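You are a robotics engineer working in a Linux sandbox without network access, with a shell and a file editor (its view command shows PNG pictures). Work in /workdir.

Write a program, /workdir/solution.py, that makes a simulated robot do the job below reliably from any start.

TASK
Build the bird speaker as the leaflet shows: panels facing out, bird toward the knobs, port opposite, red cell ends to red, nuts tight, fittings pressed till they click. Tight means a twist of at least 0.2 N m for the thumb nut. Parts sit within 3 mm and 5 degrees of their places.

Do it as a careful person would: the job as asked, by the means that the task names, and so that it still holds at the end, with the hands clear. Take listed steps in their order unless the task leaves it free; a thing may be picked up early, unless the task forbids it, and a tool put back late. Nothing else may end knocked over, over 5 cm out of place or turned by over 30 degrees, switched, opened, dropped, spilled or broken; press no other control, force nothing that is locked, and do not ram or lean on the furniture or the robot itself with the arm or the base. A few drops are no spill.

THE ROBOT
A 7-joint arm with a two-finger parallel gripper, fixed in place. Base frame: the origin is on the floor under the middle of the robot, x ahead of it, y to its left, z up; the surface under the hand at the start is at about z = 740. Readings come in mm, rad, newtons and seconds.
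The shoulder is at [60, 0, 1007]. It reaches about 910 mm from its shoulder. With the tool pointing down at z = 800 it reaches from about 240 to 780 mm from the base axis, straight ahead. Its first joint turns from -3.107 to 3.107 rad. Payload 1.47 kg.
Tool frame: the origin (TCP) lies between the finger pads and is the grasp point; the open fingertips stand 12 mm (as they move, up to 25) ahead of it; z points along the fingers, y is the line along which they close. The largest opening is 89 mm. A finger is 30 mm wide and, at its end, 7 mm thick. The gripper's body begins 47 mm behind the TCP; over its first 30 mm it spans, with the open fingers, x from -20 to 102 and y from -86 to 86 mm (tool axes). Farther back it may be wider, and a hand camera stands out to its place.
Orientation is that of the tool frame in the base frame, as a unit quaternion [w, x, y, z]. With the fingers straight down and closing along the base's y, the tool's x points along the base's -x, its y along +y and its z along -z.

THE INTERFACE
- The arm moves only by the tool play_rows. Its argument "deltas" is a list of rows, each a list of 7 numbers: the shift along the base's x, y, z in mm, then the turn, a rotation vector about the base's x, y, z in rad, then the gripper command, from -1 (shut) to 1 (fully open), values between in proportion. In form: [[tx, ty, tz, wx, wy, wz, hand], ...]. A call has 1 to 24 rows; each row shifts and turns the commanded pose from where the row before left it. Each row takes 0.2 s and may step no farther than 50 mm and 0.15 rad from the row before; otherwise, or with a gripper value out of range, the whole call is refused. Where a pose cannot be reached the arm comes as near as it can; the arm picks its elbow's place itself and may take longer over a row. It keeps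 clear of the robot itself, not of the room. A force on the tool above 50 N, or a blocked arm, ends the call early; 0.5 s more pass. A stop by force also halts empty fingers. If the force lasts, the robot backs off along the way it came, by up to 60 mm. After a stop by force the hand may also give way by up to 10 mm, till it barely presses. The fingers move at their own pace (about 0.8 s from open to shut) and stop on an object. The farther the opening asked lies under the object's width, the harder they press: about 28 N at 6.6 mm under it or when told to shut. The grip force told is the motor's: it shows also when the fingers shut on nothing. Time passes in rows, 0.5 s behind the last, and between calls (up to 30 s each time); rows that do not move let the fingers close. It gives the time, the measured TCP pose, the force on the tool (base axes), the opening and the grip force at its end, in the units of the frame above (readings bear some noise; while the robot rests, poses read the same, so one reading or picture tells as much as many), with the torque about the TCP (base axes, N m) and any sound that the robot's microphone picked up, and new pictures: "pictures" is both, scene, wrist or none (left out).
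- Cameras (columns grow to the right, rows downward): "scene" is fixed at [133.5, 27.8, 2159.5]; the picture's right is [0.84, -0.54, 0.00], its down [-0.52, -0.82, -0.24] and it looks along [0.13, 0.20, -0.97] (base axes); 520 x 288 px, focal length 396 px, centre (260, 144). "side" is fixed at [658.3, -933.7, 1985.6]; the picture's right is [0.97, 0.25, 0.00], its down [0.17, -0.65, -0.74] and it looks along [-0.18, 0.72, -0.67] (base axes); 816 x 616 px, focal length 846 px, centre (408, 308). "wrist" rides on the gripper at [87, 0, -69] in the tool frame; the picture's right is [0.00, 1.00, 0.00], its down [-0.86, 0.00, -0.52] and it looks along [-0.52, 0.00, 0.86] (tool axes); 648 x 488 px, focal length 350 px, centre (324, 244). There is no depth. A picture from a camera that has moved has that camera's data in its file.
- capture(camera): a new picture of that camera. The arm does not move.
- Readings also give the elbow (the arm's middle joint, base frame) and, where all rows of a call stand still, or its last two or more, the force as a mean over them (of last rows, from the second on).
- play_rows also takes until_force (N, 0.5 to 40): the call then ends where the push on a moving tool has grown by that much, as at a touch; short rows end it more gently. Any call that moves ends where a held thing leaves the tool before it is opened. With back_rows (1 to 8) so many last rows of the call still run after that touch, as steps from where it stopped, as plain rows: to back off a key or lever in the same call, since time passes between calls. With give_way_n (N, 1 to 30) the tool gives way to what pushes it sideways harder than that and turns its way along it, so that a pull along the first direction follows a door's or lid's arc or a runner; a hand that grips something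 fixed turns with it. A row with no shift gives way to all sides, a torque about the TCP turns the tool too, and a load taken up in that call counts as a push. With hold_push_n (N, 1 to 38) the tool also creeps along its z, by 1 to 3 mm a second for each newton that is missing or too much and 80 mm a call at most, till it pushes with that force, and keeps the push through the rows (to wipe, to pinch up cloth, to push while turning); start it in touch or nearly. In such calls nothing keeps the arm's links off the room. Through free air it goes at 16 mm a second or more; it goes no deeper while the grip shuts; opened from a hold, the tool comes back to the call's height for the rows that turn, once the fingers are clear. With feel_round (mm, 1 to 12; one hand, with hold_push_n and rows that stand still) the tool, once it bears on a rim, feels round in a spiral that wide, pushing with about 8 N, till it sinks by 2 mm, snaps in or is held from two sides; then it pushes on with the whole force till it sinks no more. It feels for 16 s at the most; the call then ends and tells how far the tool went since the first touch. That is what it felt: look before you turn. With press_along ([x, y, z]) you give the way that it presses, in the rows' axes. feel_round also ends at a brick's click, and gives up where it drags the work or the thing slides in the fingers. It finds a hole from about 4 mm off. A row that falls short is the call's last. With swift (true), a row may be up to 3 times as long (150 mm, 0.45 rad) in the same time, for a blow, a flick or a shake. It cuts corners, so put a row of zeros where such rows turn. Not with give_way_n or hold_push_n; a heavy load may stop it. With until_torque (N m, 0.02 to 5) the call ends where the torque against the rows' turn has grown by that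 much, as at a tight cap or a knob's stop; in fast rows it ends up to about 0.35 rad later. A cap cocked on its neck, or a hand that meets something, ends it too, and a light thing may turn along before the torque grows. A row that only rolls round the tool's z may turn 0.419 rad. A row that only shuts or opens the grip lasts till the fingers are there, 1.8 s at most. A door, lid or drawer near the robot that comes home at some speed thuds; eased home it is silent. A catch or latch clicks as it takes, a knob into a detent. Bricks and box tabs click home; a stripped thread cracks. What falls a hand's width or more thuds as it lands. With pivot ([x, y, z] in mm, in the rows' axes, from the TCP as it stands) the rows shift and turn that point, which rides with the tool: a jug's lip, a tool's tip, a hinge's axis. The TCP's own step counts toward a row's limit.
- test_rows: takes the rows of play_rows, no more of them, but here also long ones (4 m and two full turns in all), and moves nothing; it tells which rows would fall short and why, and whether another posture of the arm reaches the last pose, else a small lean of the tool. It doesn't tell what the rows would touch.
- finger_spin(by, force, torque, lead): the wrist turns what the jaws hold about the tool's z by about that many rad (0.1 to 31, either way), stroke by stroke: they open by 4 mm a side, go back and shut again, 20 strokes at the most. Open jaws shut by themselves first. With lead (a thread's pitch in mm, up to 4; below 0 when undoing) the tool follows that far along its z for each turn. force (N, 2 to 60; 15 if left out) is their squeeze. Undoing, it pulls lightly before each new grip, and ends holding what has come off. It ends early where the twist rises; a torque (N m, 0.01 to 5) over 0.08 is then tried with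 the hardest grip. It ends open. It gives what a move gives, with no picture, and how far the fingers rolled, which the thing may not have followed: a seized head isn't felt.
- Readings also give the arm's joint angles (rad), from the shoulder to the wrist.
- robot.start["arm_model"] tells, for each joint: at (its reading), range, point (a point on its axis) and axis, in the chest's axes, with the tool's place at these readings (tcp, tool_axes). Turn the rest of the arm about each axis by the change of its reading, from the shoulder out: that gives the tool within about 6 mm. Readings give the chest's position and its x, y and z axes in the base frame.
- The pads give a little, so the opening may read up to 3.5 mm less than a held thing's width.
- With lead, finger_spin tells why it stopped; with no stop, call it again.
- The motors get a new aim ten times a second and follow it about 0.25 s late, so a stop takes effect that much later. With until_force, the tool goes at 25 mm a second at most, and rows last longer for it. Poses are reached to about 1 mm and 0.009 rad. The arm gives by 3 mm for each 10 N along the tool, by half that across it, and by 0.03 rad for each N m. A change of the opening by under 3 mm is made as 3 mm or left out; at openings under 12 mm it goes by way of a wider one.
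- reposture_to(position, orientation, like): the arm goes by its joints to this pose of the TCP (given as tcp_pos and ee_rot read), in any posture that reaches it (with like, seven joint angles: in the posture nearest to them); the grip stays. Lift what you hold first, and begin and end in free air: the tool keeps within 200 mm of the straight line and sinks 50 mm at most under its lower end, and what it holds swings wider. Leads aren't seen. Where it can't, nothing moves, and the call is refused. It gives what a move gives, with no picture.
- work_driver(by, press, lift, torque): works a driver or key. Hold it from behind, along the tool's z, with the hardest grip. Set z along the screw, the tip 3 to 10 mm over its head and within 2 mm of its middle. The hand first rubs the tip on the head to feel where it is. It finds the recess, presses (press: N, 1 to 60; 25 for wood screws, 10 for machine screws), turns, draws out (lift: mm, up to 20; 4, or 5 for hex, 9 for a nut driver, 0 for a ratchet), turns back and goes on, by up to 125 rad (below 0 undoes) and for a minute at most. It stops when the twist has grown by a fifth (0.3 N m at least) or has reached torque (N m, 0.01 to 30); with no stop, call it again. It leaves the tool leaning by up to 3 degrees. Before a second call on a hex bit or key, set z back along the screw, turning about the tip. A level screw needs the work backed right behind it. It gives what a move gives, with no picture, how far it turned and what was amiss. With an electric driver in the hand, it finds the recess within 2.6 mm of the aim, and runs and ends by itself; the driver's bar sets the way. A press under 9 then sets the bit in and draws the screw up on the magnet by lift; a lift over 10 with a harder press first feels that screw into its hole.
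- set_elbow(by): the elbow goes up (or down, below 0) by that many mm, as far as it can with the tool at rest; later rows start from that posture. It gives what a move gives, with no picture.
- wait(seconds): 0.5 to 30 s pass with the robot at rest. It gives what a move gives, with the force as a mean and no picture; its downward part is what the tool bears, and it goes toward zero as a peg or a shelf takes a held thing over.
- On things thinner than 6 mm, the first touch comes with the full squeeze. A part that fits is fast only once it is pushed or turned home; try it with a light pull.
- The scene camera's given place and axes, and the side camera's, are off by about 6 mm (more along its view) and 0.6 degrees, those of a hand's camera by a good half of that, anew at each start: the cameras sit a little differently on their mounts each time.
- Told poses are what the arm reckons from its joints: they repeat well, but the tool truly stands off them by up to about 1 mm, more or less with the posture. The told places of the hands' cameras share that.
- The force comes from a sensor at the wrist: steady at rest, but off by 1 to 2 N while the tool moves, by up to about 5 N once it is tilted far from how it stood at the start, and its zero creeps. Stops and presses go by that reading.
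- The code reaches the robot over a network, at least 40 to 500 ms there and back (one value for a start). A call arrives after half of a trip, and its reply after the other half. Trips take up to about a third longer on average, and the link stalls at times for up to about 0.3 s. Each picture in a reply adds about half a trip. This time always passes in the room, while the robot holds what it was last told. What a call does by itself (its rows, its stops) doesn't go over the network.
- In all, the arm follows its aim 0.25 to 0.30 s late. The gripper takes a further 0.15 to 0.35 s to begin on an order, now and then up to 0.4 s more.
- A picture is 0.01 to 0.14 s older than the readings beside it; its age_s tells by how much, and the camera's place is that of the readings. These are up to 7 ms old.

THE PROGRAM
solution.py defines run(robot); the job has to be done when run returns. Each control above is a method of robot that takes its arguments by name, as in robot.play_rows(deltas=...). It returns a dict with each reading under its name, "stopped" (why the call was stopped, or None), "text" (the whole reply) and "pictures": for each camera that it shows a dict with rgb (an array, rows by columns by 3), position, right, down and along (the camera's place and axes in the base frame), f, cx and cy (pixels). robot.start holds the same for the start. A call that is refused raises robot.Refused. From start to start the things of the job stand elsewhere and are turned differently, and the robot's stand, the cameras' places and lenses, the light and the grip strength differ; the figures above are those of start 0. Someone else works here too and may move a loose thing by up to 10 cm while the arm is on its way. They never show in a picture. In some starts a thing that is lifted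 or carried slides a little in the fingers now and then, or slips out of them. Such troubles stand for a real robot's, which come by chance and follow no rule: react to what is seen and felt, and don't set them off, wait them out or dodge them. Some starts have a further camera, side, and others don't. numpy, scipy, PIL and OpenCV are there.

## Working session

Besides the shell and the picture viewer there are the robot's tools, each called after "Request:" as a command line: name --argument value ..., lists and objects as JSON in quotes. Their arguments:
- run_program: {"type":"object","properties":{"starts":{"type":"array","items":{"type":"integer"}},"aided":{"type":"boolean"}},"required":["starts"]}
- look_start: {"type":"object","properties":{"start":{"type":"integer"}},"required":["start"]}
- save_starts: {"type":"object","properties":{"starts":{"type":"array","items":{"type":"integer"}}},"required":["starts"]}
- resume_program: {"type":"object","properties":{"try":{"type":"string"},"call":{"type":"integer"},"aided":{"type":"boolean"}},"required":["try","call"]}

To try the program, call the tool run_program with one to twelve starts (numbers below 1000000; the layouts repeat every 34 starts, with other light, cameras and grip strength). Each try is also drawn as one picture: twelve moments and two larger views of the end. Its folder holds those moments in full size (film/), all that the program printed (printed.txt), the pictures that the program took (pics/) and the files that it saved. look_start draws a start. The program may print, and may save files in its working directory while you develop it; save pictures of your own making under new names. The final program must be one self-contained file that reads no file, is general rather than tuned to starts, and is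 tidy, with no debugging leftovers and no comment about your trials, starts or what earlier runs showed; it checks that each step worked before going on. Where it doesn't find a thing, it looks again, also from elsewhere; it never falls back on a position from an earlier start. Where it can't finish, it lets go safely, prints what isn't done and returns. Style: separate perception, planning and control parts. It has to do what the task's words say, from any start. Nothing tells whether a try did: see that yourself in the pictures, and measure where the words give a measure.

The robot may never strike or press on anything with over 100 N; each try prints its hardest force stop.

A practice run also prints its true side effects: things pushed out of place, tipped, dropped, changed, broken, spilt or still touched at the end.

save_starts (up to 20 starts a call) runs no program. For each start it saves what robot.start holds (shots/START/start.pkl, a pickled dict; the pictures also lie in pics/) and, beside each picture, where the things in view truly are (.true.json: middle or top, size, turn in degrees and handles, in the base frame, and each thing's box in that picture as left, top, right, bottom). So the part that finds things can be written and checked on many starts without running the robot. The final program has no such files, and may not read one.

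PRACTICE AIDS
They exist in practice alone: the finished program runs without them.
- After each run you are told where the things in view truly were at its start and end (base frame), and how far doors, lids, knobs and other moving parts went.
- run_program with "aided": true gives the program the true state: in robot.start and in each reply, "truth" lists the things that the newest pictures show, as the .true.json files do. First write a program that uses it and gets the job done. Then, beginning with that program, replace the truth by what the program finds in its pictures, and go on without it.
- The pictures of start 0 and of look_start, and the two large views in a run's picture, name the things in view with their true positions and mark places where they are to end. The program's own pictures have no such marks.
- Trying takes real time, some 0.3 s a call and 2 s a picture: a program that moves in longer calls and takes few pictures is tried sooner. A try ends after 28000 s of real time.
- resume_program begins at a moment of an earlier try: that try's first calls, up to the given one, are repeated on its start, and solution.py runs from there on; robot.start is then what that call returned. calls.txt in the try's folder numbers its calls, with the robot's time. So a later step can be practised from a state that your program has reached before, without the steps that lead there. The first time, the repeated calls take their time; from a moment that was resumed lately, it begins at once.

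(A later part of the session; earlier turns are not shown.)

View /workdir/v/m.png

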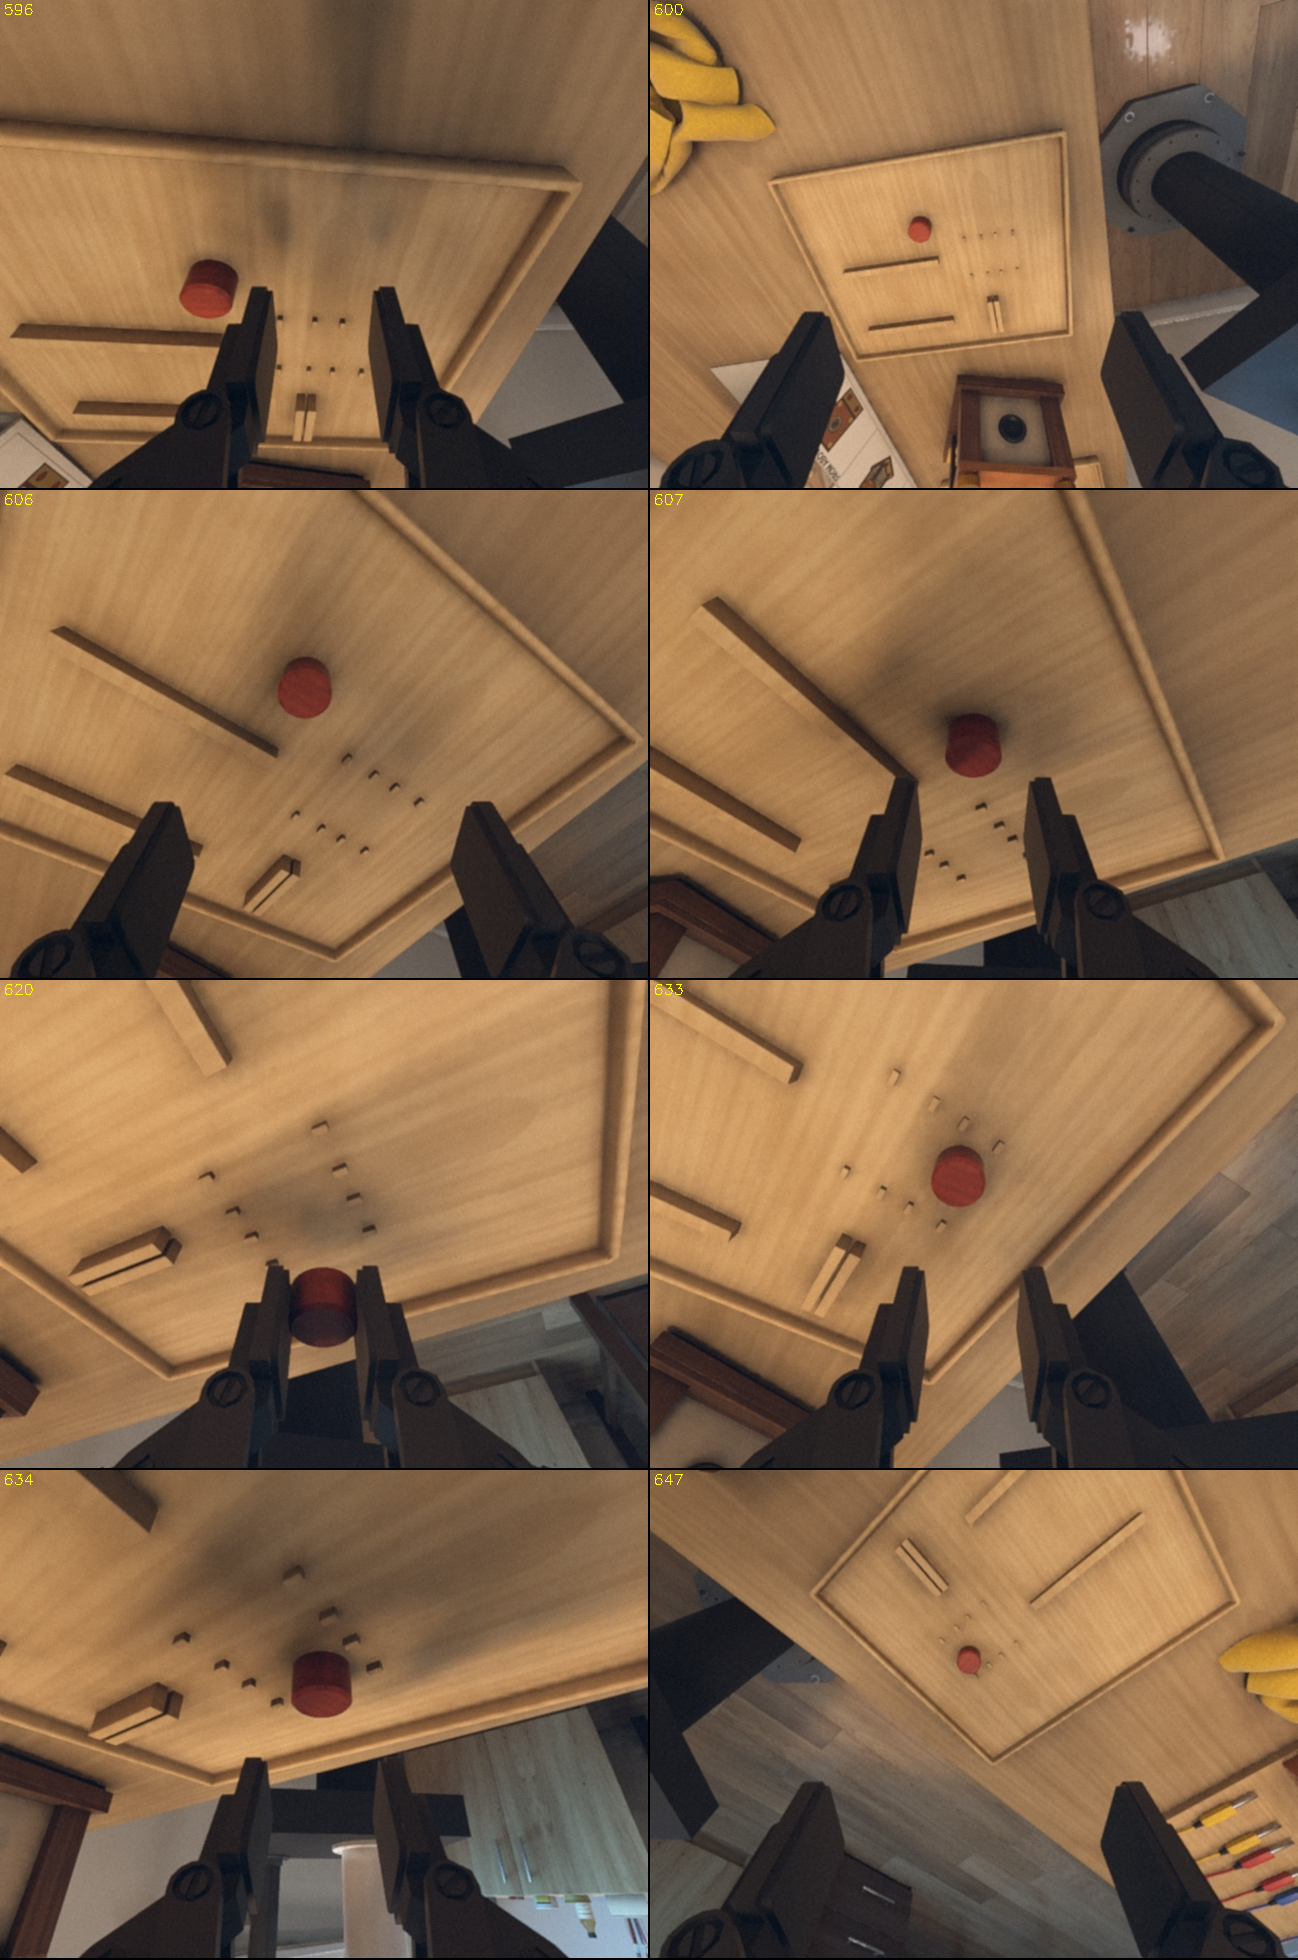

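```bash
cd /workdir; cat src/b_parts.py
```

```text
# =============================================================================
# The kit and the hand: shapes, colours, grips and places
# =============================================================================

SIGNS = ((-1, -1), (1, -1), (1, 1), (-1, 1))
ROD, ROD_TOP = 56.0, 139.0
DECK, POCKET, BOX_TOP = 24.0, 19.0, 129.0   # heights above the bench
TRAY_FLOOR, SLOT_DEPTH = 6.0, 8.0
SLOTS = [flat(x, y, TRAY_FLOOR) for y in (15, 100) for x in (-60, 60)]          # the panels', in their tray's frame
PERCHES = [flat(x, -21, TRAY_FLOOR + 4, np.pi) for x in (-60, 0, 60)]           # a panel's foot as it lies on the posts' pegs
SLOT_LEAN = 0.14                            # so far a panel can lean in its slot
PINCH_REACH = 14.0                          # a fingertip so near a panel's edge pinches it without sliding off
THREAD, THREAD_PITCH = 5.5, 1.0             # a nut takes hold so far above its seat
ALONG_X = pose(turn=(0, np.pi / 2, 0))      # lays a cylinder's axis along x
DOWNWARD = pose(turn=(np.pi, 0, 0))
CAMERA = pose((86.8, 0, -69.8), (0, -0.5437, 0)) @ flat(0, 0, 0, np.pi / 2)
FULL_OPENING = 88.8
WRIST = 247.0                               # so far behind the TCP the wrist stands out to one side

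# Colours against the bench's wood, as spans of log red, log red/green and log green/blue.
COLOURS = {
    "wood": [((-0.3, 0.15), (-0.04, 0.04), (-0.06, 0.08))],
    "walnut": [((-0.75, -0.05), (0.05, 0.22), (-0.22, -0.02))],
    "dark": [((-1.6, -0.35), (-0.01, 0.18), (-0.34, -0.1))],
    "yellow": [((-0.35, 0.45), (-0.08, 0.06), (0.17, 0.6))],
    "brass": [((-0.6, 0.45), (-0.14, 0.12), (0.22, 0.8)), ((0.3, 0.8), (-0.28, -0.16), (-0.35, 0.5))],
    "orange": [((-0.35, 0.35), (0.13, 0.28), (-0.04, 0.22))],
    "red": [((-0.8, 0.4), (0.32, 1.2), (-0.45, 0.0))],
    "blue": [((-1.6, -0.1), (-1.0, -0.38), (-0.95, -0.5))],
    "green": [((-1.8, -0.2), (-0.8, -0.24), (-0.22, 0.2))],
    "black": [((-2.5, -0.5), (-0.3, -0.08), (-0.5, -0.2))],
    "pale": [((0.12, 0.6), (-0.17, -0.06), (-0.22, -0.07))],
    "sunlit": [((0.12, 0.6), (-0.17, -0.06), (-0.22, -0.07)), ((0.15, 0.7), (-0.26, -0.12), (-0.34, -0.1))],
    "white": [((-0.1, 0.7), (-0.32, -0.14), (-0.4, -0.18))],
}


def finger_length(opening):
    """How far the fingertips stand ahead of the TCP."""
    return np.sqrt(55.0 ** 2 - (opening / 2 - 9) ** 2) - 30


def add_fingers(shape, opening):
    tip = finger_length(opening)
    for side in (-1, 1):
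        shape.hull([(x, side * (opening / 2 + share * (7.5 + 0.45 * back)), tip - back) for x in np.linspace(-15.5, 15.5, 5)
                    for share in (0, 1) for back in (0, 3, 6, 10, 15, 22, 30, 40, 52)])
        shape.block((-15.5, 15.5), sorted((side * opening / 2, side * (opening / 2 + 42))), (tip - 85, tip - 52))
    return shape


@functools.cache
def finger_shape(opening):
    return add_fingers(Shape(), opening)


def fingertip_edges(opening):
    """The outlines that the fingertips show to the hand's camera."""
    shape, tip = Shape(1.5), finger_length(opening)
    for side in (-1, 1):
        pad, back = side * (opening / 2 + 0.2), side * (opening / 2 + 7.45)
        shape.line((-10, pad, tip - 1.2), (10, pad, tip - 1.2)).line((-14.6, pad, tip - 24), (-14.6, pad, tip - 5))
        shape.line((15.45, back, tip - 13), (15.45, back, tip - 3))
    return shape.points, shape.tangents


@functools.cache
def hand_shape(opening):
    return (add_fingers(Shape(), opening).block((-22, 22), (-52, 52), (-77, -47))
            .block((-29, 29), (-52, 52), (-105, -77)).block((-52, -25), (-18, 18), (-130, -85))
            .block((68, 106), (-16, 16), (-100, -47)).block((29, 95), (-16, 16), (-170, -100))
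            .cylinder((0, 0), 39, (-150, -105), rims=(), sides=False)
            .cylinder((0, 0), 48, (-290, -150), rims=(), sides=False)
            .hull([(radius * np.cos(angle), radius * np.sin(angle), rise - WRIST) for angle in spaced(10)
                   for radius, rise in ((100, 50), (130, 15), (130, -15), (100, -50))]))


@dataclass(eq=False)
class Grip:
    tool: np.ndarray    # the tool's pose in the part's frame
    width: float
    room: float         # how much wider the fingers come
    cost: float
    tip: float = 0.0    # as they shut, the fingers tip the part by so much about its foot
    light: bool = False         # on a low relief, which a hard grip would squeeze out
    makeshift: bool = False     # the part may hang askew, or a finger may bear on its relief

    def holds(self, opening, slack):
        return -1.3 < opening - self.width < (8 if self.makeshift else slack)

    @property
    def coming(self):
        return self.width + self.room + 170 * abs(self.tip)

    @property
    def going(self):
        return self.width + 0.65 * self.room

    def tipped(self, frame):
        return frame @ pose(turn=self.tip * np.cross(self.tool[:3, 1], Z))

    def taking(self, frame):
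        """The tool's pose as it takes a part that stands at this pose."""
        return self.tipped(frame) @ self.tool


def pinch(point, bite, width, room, yaws, tilts=(0.0,), floor=-np.inf, aside=0.0, cost=0.0):
    """Grips from above about a point that lies bite behind the fingertips, which stay over the floor.

    They tilt about the line along which the fingers close. With aside the point
    lies that far from the pads' middle, toward their lower corner."""
    grips = []
    for yaw, tilt in itertools.product(yaws, tilts):
        height = max(point[2], floor + bite * np.cos(tilt) + (15.5 - aside) * abs(np.sin(tilt)))
        back = pose((aside * np.sign(tilt), 0, bite - finger_length(width)))
        tool = flat(*point[:2], height, yaw) @ DOWNWARD @ pose(turn=tilt * Y) @ back
        grips.append(Grip(tool, width, room, cost + 3 * abs(tilt)))
    return grips


def tipping(grips, *angles):
    return [replace(grip, tip=tip, cost=grip.cost + 12 * abs(tip)) for grip in grips for tip in both_ways(*angles)]


def thumb(top, yaws, tilts=(0.0,), shifts=(0.0,)):
    """Ways to press on a part's top with the shut fingers, shifted along their edge."""
    return [Grip(grip.tool @ pose(shift * X), 0.0, 0.0, 4 * grip.cost + 0.03 * abs(shift))
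            for grip in pinch((0, 0, top), 0, 0, 0, yaws, tilts) for shift in shifts]


def spaced(count):
    return np.arange(count) * 2 * np.pi / count


def both_ways(*sizes):
    return (0.0, *sizes, *np.negative(sizes))


def patch(x, y, z, count=24):
    """Points strewn evenly through a box."""
    share = np.outer(np.arange(count) + 0.5, (0.8192, 0.6710, 0.5497)) % 1
    low, high = np.array([x, y, z], float).T
    return low + share * (high - low)


def band(inner, outer, z, count=24):
    """Points strewn evenly over a flat ring."""
    angle, radius = np.arange(count) * 2.4, np.sqrt(np.linspace(inner ** 2, outer ** 2, count))
    return np.c_[radius * np.cos(angle), radius * np.sin(angle), np.full(count, z)]


def about(axis, *angles):
    return [pose(turn=angle * axis) for angle in angles]


def tilts_about(axis, least, most):
    return about(axis, *np.arange(least, most + 0.1, np.pi / 8))


def all_round(point, width, yaws, bites, asides=both_ways(4, 8, 11)):
    """Grips on a point from all round the line along which the fingers close."""
    return [Grip(flat(*point, yaw) @ DOWNWARD @ pose(turn=pitch * Y) @ pose((aside, 0, bite - finger_length(width))),
                 width, 14, 0.5 * (bites[0] - bite) + 0.1 * abs(aside))
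            for yaw, pitch, bite, aside in itertools.product(yaws, spaced(48), bites, asides)]


def spun(frame, angle):
    """A panel's pose, turned in its own plane."""
    return frame @ pose((0, 0, 47.1), angle * Y) @ pose((0, 0, -47.1))


def relief_grips(width, yaws, middle=47.1, cost=0.0):
    """Grips on the relief of a panel that lies on its back, with the fingertips on its face."""
    lying = pose(turn=-np.pi / 2 * X)
    return [replace(grip, tool=inverse(lying) @ grip.tool, light=True)
            for grip in pinch(carry(lying, (0, -4, middle)), 0, width, 10, yaws, cost=cost)]


@dataclass(eq=False)
class Prise:
    """A grip on an edge of a flat part that lies. The fingers come at a slant, one under the edge and one
    on the face; as they raise the edge, the part swings into line with them. Where there is no room for
    that, they come steeply, and the hand leans over as it draws the upper fingertip toward the edge."""
    edge: np.ndarray    # in the part's frame: on the edge's lower corner, y off the upper face, z outward
    yaw: float          # 0 or a half turn of the hand
    bite: float         # how far the lower finger reaches past the corner
    reach: float        # how far from the edge the upper fingertip lands
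    thickness: float
    length: float       # from this edge to the opposite one
    room: float         # between each finger and the part, as they come
    quarter: int = 0    # the quarter turns from the part's top to this edge
    rock: float = 0.0   # the upper finger rocks a panel on its relief by so much, which raises the edge

    @property
    def cost(self):
        aside = self.edge[:3, 0] @ (self.edge[:3, 3] - self.length / 2 * Z)
        return 0.2 * (9 - self.bite) ** 1.7 + 0.03 * abs(aside) + 0.02 * self.reach + 15 * self.rock

    @property
    def steep(self):
        return self.reach > PINCH_REACH

    @property
    def grip(self):
        return Grip(self.hand(self.edge, 0.0)[0], self.thickness, 14, 0.0, makeshift=True)

    def slant(self, reach):
        return np.arccos(self.bite / np.hypot(reach, self.thickness)) - np.arctan2(self.thickness, reach)

    def hand(self, edge, slant, over=0.0, under=0.0):
        """The tool's pose and opening on an edge, with so much room over and under it."""
        opening = self.bite * np.tan(slant) + self.thickness / np.cos(slant) + over + under
        centre = pose((0, under - opening / 2, self.bite - finger_length(opening)), self.yaw * Z)
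        return edge @ pose(turn=-slant * X) @ DOWNWARD @ centre, opening

    def raised(self, frame, angle):
        """The edge's pose with the part swung up by the angle."""
        rocked = frame @ self.edge @ pose((0, -4, -65), -self.rock * X) @ pose((0, 4, 65))
        return rocked @ pose(-self.length * Z, -angle * X) @ pose((self.length - 3 * angle) * Z)

    def arrival(self, frame):
        return self.hand(self.raised(frame, 0), self.slant(self.reach), over=0.0 if self.steep else self.room, under=self.room)

    def lean(self, frame):
        reaches = np.linspace(self.reach, PINCH_REACH, int(max(self.reach - PINCH_REACH, 0) / 4) + 1) if self.steep else []
        return [self.hand(self.raised(frame, 0.002 * (self.reach - reach)), self.slant(reach)) for reach in reaches]

    def swing(self, frame):
        reach = min(self.reach, PINCH_REACH)
        slant, start = self.slant(reach), 0.002 * (self.reach - reach)
        return [self.hand(self.raised(frame, start + angle), slant - angle) for angle in slant * np.linspace(0.2, 1, 5)]


def panel_prises(face_up):
    bites = [(bite, reach, 0.0) for bite in (9, 7, 5, 3.5, 2) for reach in (bite, 10, 14, 30, 45, 62)]
    bites = [entry for entry in bites if entry[1] <= PINCH_REACH] if face_up else bites + [(7, 84, 0.14), (5, 84, 0.14)]
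    return [Prise(spun(flat(0, 0, 0, np.pi * face_up), quarter * np.pi / 2) @ pose((aside, -4, 94.2 + 1.15 * (quarter % 2))),
                  yaw, bite, reach, thickness=8, length=94.2, room=4, quarter=quarter, rock=rock)
            for quarter, yaw, aside, (bite, reach, rock) in itertools.product(range(4), spaced(2), both_ways(15, 30), bites)]


def card_prises(face_up):
    return [Prise(flat(0, 0, 0, np.pi * face_up) @ pose((aside, -0.8, 51)), yaw, bite, reach, thickness=1.6, length=51, room=2)
            for yaw, aside, (bite, reach) in itertools.product(spaced(2), both_ways(8), ((7, 11), (5, 10), (3.5, 8)))]


@dataclass(eq=False)
class Fall:
    """What it takes to find a part that has fallen, and to set it upright again."""
    middle: tuple
    paint: list         # colours that it shows from any side
    turns: list         # the ways in which it may lie
    rests: list         # those in which it lies on a level floor, other than upright
    releases: list      # those in which it may be let go, the best first
    grips: list = field(default_factory=list)
    mark: tuple = None  # two sets of points on one of its ends, and how far their colours differ at least
    prises: tuple = ((), ())    # as it lies on its face, and on its back


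@dataclass(eq=False)
class Kind:
    name: str
    shape: Shape
    paint: list                     # pairs of a colour and points that show it
    symmetry: int                   # it looks the same this often in a turn about its z; 0 if round
    grips: list = field(default_factory=list)
    presses: list = field(default_factory=list)
    stands: float = TRAY_FLOOR      # its height above the bench in the tray
    leans: tuple = (0.0, 0.0)       # how far it may lean there, about its x and y
    guises: int = 1                 # so many turns about its z are told apart by edges, not by colour
    telltale: Shape = None          # the edges that tell them apart
    snug: float = 0.0               # the push that it takes to enter its seat
    fall: Fall = None

    @property
    def radius(self):
        return norm(self.shape.skin[:, :2]).max()

    def lying(self, turn, floor):
        """Its pose when it is turned so and lies on a floor, with its middle over the origin."""
        frame = turn @ pose(np.negative(self.fall.middle))
        return shifted(frame, (floor - carry(frame, self.shape.skin)[:, 2].min()) * Z)


def plinth_kind():
    shape = Shape(3).block((-77, 77), (-123, 77), (6, POCKET))
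    shape.rectangle((-77, 77), (-124, 77), DECK).rectangle((-70.3, 70.3), (-122.4, -78), DECK + 0.35)
    near, far = ROD - 13.55, ROD + 13.55
    for x, y in (((-77, 77), (-124, -far)), ((-77, 77), (far, 77)), ((-77, 77), (-near, near)),
                 ((-near, near), (-far, far)), ((-77, -far), (-far, far)), ((far, 77), (-far, far))):
        shape.block(x, y, (6, DECK))
    for a, b in SIGNS:
        rod = (a * ROD, b * ROD)
        shape.cylinder(rod, 2.7, (POCKET, 127.6), rims=(0,)).cylinder(rod, 3.0, (127.6, ROD_TOP - 1), rims=(0,))
        shape.ring((*rod, ROD_TOP), 2.2)
        shape.rectangle((a * near, a * far), (b * near, b * far), DECK)
    shape.box((-25.2, 25.2), (-37.2, -26.8), (DECK, 32)).rectangle((-20.4, 20.4), (-33.05, -30.95), 32)
    for y in (-1, 30):
        bed = ((-37.4, 37.4), (y - 13, y + 13))
        shape.block(*bed, (DECK, 25.6)).rectangle(*bed, 25.6)
        for a in (-1, 1):
            shape.box(sorted((a * 33.3, a * 37)), (y - 8.8, y + 8.8), (25.6, 41.8))
        for a, b in SIGNS:
            shape.box(sorted((a * 22.2, a * 27.9)), sorted((y + b * 9.7, y + b * 12.4)), (25.6, 35.8))
    for x in (-40, 40):
        shape.cylinder((x, -100), 6, (DECK, 25.8), sides=False).cylinder((x, -100), 2.7, (25.8, 37.6))
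    deck = np.vstack([patch((-72, 72), (48, 74), (DECK, DECK)), patch((-72, 72), (-74, -42), (DECK, DECK))])
    paint = [("yellow", patch((-67, 67), (-119, -81), (DECK, DECK), 60)), ("walnut", deck)]
    return Kind("plinth", shape, paint, 1, pinch((0, -32, 30), 3.5, 10.4, 8, spaced(2), both_ways(0.2), floor=26), stands=0.0)


def leaflet_kind():
    lean = pose(turn=(-0.51, 0, 0))
    shape = Shape(8).block((-210, 210), (0, 4), (0, 297), lean)
    shape.hull([(x, y, z) for x in (-210, 210) for y, z in ((5, 0), (150, 0), (150, 255))])     # its stand
    corners = carry(lean, [(-210, 0, 297), (-210, 0, 0), (210, 0, 0), (210, 0, 297)])
    for a, b in zip(corners, np.roll(corners, -1, axis=0)):
        shape.line(a, b)
    margin = np.vstack([patch((-205, 205), (0, 0), (6, 16), 40), *(patch((a * 195, a * 203), (0, 0), (6, 150)) for a in (-1, 1))])
    wood = np.vstack([patch((-205, 205), (-20, -8), (0, 0), 40), *(patch((a * 222, a * 235), (0, 15), (0, 0), 10) for a in (-1, 1))])
    return Kind("leaflet", shape, [("white", carry(lean, margin)), ("wood", wood)], symmetry=1, stands=0.0, leans=(0.05, 0.0))


def slot_shape(length, gap, depth):
    shape = Shape(2)
    for a in (-1, 1):
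        shape.box((-length / 2, length / 2), sorted((a * gap / 2, a * (gap / 2 + 6))), (0, depth), foot=True)
    return shape


def tray_kinds():
    case, fittings = Shape(4), Shape(4)
    for shape in (case, fittings):
        shape.rectangle((-130, 130), (-145, 145), 13).rectangle((-125, 125), (-140, 140), 13)
        for a in (-1, 1):
            shape.block(sorted((a * 125, a * 130)), (-145, 145), (0, 13)).block((-130, 130), sorted((a * 140, a * 145)), (0, 13))
    for slot in SLOTS:
        case.add(slot_shape(80, 8.6, SLOT_DEPTH), slot)
    for x in (-90, -30, 30, 90):
        case.cylinder((x, -92), 2.5, (TRAY_FLOOR, 18), rims=(0, 1))
    for x in (-80, 10):
        fittings.box((x - 4, x + 4), (0, 110), (TRAY_FLOOR, 16), foot=True)
    fittings.add(slot_shape(52, 2.2, 12), flat(-78, -52, TRAY_FLOOR))
    return Kind("case tray", case, [], 1, stands=0.0), Kind("fittings tray", fittings, [], 1, stands=0.0)


def cell_kind():
    shape = Shape(2).cylinder((0, 0), 9, (-32.5, 31), ALONG_X, rims=(0, 1)).ring((0, 0, 19.2), 9.02, ALONG_X)
    paint = [("blue", patch((-29, 16), (-5, 5), (6, 7.5))), ("red", patch((22, 29), (-5, 5), (6, 7.5), 10))]
    grips = [grip for x in both_ways(3) for bite in (6, 3.5)
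             for grip in pinch((x, 0, 0), bite, 18, 5, spaced(2), cost=0.5 * (6 - bite))]
    inside = [("blue", patch((-29, 16), (-4, 4), (-4, 4))), ("red", patch((23, 28), (-4, 4), (-4, 4), 10))]
    fall = Fall((0, 0, 0), inside, tilts_about(Y, -np.pi / 2, np.pi / 2), [], about(Y, 0), all_round((0, 0, 0), 18, spaced(2), (9, 6, 3)))
    return Kind("cell", shape, paint, 1, grips, thumb(9, spaced(4), shifts=both_ways(6)), stands=15.0, leans=(0.0, 0.04), fall=fall)


def card_kind():
    shape = Shape(2).box((-30, 30), (-0.78, 0.78), (7.7, 51), foot=True).box((-14.3, 14.3), (-10.8, -0.78), (14.7, 35))
    shape.block((-20, 20), (-0.78, 0.78), (0, 7.7))
    for y in (-0.78, 0.78):
        shape.line((-20, y, 7.7), (-20, y, 0)).line((-20, y, 0), (20, y, 0)).line((20, y, 0), (20, y, 7.7))
    for x in (-22, 22):
        shape.cylinder((x, 24.3), 4, (0.78, 10), pose(turn=(np.pi / 2, 0, 0)))
    green = np.vstack([patch((-28, 28), (0, 0), (40, 49)), patch((-28, 28), (0, 0), (12, 49))])
    fall = Fall((0, 0, 27), [("green", green)], tilts_about(X, -np.pi / 2, np.pi / 2), about(X, -np.pi / 2, np.pi / 2),
                about(X, np.pi / 2, np.pi / 4), all_round((0, 0, 30), 60, np.pi / 2 + spaced(2), (6, 3, 0.5)),
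                prises=(card_prises(False), card_prises(True)))
    return Kind("amplifier card", shape, [("green", green)], 1, pinch((0, 0, 46), 8, 1.6, 20, spaced(2)),
                thumb(51, np.pi / 4 + spaced(4)), leans=(0.05, 0.02), guises=2, telltale=shape, snug=12.0, fall=fall)


def post_kind():
    side, groove, depth = 13.0, 4.5, 6.8
    corners = [(-side, -side), (side, -side), (side, -groove), (depth, -groove), (depth, groove), (side, groove),
               (side, side), (groove, side), (groove, depth), (-groove, depth), (-groove, side), (-side, side)]
    shape = Shape(2.5).outline(corners, 100).ring((0, 0, 100), 3.45).outline(corners, 0)
    for corner in corners:
        shape.line((*corner, 0), (*corner, 100))
    for x, y in (((-side, depth), (-side, depth)), ((depth, side), (-side, -groove)),
                 ((-side, -groove), (depth, side)), ((groove, side), (groove, side))):
        shape.block(x, y, (0, 100))
    grips = tipping(pinch((0, 0, 86), 9, 26, 12, spaced(4), both_ways(0.25, 0.5, 0.75, 1.0)), 0.06, 0.12)
    paint = np.vstack([patch((-11, 11), (-11, 11), (100, 100)), patch((-11, 11), (-11, 11), (5, 95))])
    top = Shape(1.0).outline(corners, 100).block((-side, depth), (-side, depth), (0, 100))
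    fall = Fall((0, 0, 50), [("dark", patch((-8, 8), (-8, 8), (4, 96), 48))], tilts_about(Y, 0, np.pi / 2), about(Y, np.pi / 2),
                about(Y, 0, np.pi, np.pi / 2), all_round((0, 0, 50), 26, spaced(4), (9, 6, 3), both_ways(5)))
    return Kind("post", shape, [("dark", paint)], 1, grips, leans=(0.01, 0.01), guises=4, telltale=top, fall=fall)


def panel_kind():
    shape, ends = Shape(4).box((-48.25, 48.25), (-4, 4), (0, 94.2), foot=True), Shape(0.7)
    for x, z in itertools.product((-48.25, 48.25), (0, 94.2)):
        ends.line((x, -4, z), (x, 4, z))
    shape.add(ends, np.eye(4)).block((-36, 36), (-9, -4), (12, 82))
    grips = pinch((0, 0, 89), 5, 8, 14, spaced(2))
    for x, yaw in itertools.product((-1, 1), spaced(2)):
        outward = -x * np.cos(yaw)
        grips += pinch((0, 0, 92), 3, 8, 14, [yaw], [outward * 0.45])
        for reach, tilt in ((0, 0.25), (30, 0.25), (38, 0.5), (40, 0.75), (41, 1.0)):
            grips += pinch((x * reach, 0, 88), 6, 8, 14, [yaw], [outward * tilt], cost=0.02 * reach)
    fall = Fall((0, 0, 47.1), [("sunlit", patch((-45, 45), (0, 0), (3, 91), 60))], tilts_about(X, -np.pi / 2, 0),
                about(X, -np.pi / 2, np.pi / 2), about(X, -np.pi / 4, -np.pi / 2), prises=(panel_prises(False), panel_prises(True)))
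    return Kind("panel", shape, [("pale", patch((-46, 46), (-2.5, 2.5), (94.2, 94.2), 40))], 1,
                tipping(grips, 0.06, 0.12, 0.18, 0.24, 0.3), leans=(0.06, 0.0), fall=fall)


def board_kind():
    shape = Shape(3).rectangle((-69, 69), (-69, 69), 10).rectangle((-69, 69), (-69, 69), 0)
    for radius in (23.1, 31.1, 32.9):
        shape.ring((0, 0, 10), radius)
    grips = []
    for (a, b), yaw in zip(SIGNS, spaced(4)):
        shape.ring((a * ROD, b * ROD, 10), 3.5).line((a * 69, b * 69, 0), (a * 69, b * 69, 10))
        shape.block((-69, 69), (17.6, 69), (0, 10), flat(0, 0, 0, yaw))
        grips += pinch(carry(flat(0, 0, 0, yaw), (0, 43.3, 5)), 9, 51.4, 10, yaw + spaced(2))
    paint = np.vstack([band(36, 64, 10, 40), *(patch((a * 62, a * 66), (b * 62, b * 66), (10, 10), 5) for a, b in SIGNS)])
    fall = Fall((0, 0, 5), [("orange", paint)], tilts_about(X, 0, np.pi / 4), [], about(X, 0), grips)
    return Kind("top board", shape, [("orange", paint)], 4, grips, stands=16.0, fall=fall)


def round_fall(height, width, paint, mark=None):
    return Fall((0, 0, height), paint, tilts_about(Y, 0, np.pi), about(Y, np.pi / 2, np.pi), about(Y, 0, 0.3, np.pi / 2, np.pi),
                all_round((0, 0, height), width, spaced(2), (6, 4, 2, 0.5)), mark)


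def bore_mark():
    return band(0, 1.8, -0.3, 8), band(4.4, 6, -0.3, 16), 0.3


def nut_kind():
    shape = Shape(2).cylinder((0, 0), 12.7, (3.5, 13.5), rims=(0, 1)).cylinder((0, 0), 7, (0, 3.5), rims=(0,), sides=False)
    return Kind("thumb nut", shape, [("brass", band(0, 10.5, 13.5))], 0, pinch((0, 0, 9.5), 7, 25.4, 8, spaced(24)), snug=5.0,
                fall=round_fall(8.5, 25.4, [("brass", band(5, 10.5, 8.5))], bore_mark()))


def speaker_kind():
    shape = Shape(2).cylinder((0, 0), 26.5, (28, 36), rims=(0, 1)).ring((0, 0, 36), 19.5)
    shape.cylinder((0, 0), 16.4, (0, 12), rims=(0, 1)).cylinder((0, 0), 15, (12, 28), rims=(), sides=False)
    grips = pinch((0, 0, 32), 2.5, 53, 10, spaced(24), both_ways(0.15, 0.3, 0.45, 0.6), floor=29, aside=8)
    inside = np.vstack([band(0, 13, 5), band(23, 25, 32)])
    return Kind("loudspeaker", shape, [("black", band(21.5, 25, 36, 40))], 0, grips, fall=round_fall(32, 53, [("black", inside)]))


def grille_kind():
    shape = Shape(2).cylinder((0, 0), 30, (0, 12.8), rims=(0, 1)).ring((0, 0, 13.3), 25.2)
    bars, gaps = (np.vstack([band(radius + shift, radius + shift, 13.1) for radius in (10, 15, 20)]) for shift in (0, 2.5))
    return Kind("grille", shape, [("brass", band(26.5, 29, 13.3, 40))], 0,
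                pinch((0, 0, 8), 5, 60, 10, spaced(24), both_ways(0.15, 0.3, 0.45), floor=2), thumb(13.3, spaced(24), both_ways(0.05)),
                fall=round_fall(6.4, 60, [("brass", band(27, 29, 6.4, 40))], (bars, gaps, 0.07)))


def knob_kind():
    shape = Shape(2).cylinder((0, 0), 12, (0, 15.3), rims=(0, 1)).ring((0, 0, 17), 10.3)
    grips = [grip for bite in (9, 5) for grip in
             pinch((0, 0, 14), bite, 24, 10, spaced(24), both_ways(0.08, 0.16, 0.3), floor=2.5, cost=0.3 * (9 - bite))]
    return Kind("knob", shape, [("red", band(0, 10, 16))], 0, grips, thumb(17, spaced(24), both_ways(0.06, 0.15), both_ways(7)),
                fall=round_fall(8.3, 24, [("red", band(4, 9, 8.3))], bore_mark()))


PLINTH, LEAFLET = plinth_kind(), leaflet_kind()
CASE_TRAY, FITTINGS_TRAY = tray_kinds()
CELL, CARD, POST, PANEL, BOARD = cell_kind(), card_kind(), post_kind(), panel_kind(), board_kind()
NUT, SPEAKER, GRILLE, KNOB = nut_kind(), speaker_kind(), grille_kind(), knob_kind()
FITTINGS, CASE = (BOARD, CELL, SPEAKER, GRILLE, NUT, KNOB, CARD), (PANEL, POST)
PARTS = FITTINGS + CASE
RELIEF_GRIPS = {"port": relief_grips(36.7, spaced(24)), "bird": relief_grips(65.5, spaced(2), middle=45),
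                "rosette": relief_grips(62.8, spaced(8) + np.pi / 8) + relief_grips(68, spaced(8), cost=1.0)}
HOLDER_END = patch((34, 36.5), (-7, 7), (5.8, 5.8))     # the wall at a seated cell's red end


@dataclass(eq=False)
class Step:
    name: str
    kind: Kind
    seat: np.ndarray    # the part's pose in the plinth's frame
    mouth: float        # how far above the seat it meets what guides it
    face: str = ""
    catch: float = 0.0  # from this height over the seat it has to be pressed or screwed home


def leaflet_steps():
    corners = [(a * ROD, b * ROD) for a, b in SIGNS]

    def panel(face, yaw):
        return Step(face + " panel", PANEL, flat(0, 0, 0, yaw) @ flat(0, -ROD, DECK), POCKET + 100 - DECK, face)

    return [*(Step("cell", CELL, flat(0, y, 36.0), 15.0, catch=8.0) for y in (30, -1)),
            Step("amplifier card", CARD, flat(0, -32, 24.3), 7.7, catch=5.5),
            *(Step("post", POST, flat(*corner, POCKET, yaw), ROD_TOP - POCKET) for corner, yaw in zip(corners, spaced(4))),
            panel("port", np.pi), panel("bird", 0), panel("rosette", np.pi / 2), panel("rosette", -np.pi / 2),
            Step("top board", BOARD, flat(0, 0, BOX_TOP - 10), ROD_TOP - BOX_TOP + 10),
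            *(Step("thumb nut", NUT, flat(*corner, BOX_TOP), ROD_TOP - BOX_TOP, catch=THREAD + 1.5) for corner in corners),
            Step("loudspeaker", SPEAKER, flat(0, 0, BOX_TOP - 28.5), 28.5),
            Step("grille", GRILLE, flat(0, 0, BOX_TOP), 8.0, catch=6.0),
            *(Step("knob", KNOB, flat(x, -100, 25.8), 11.8, catch=10.0) for x in (-40, 40))]
```

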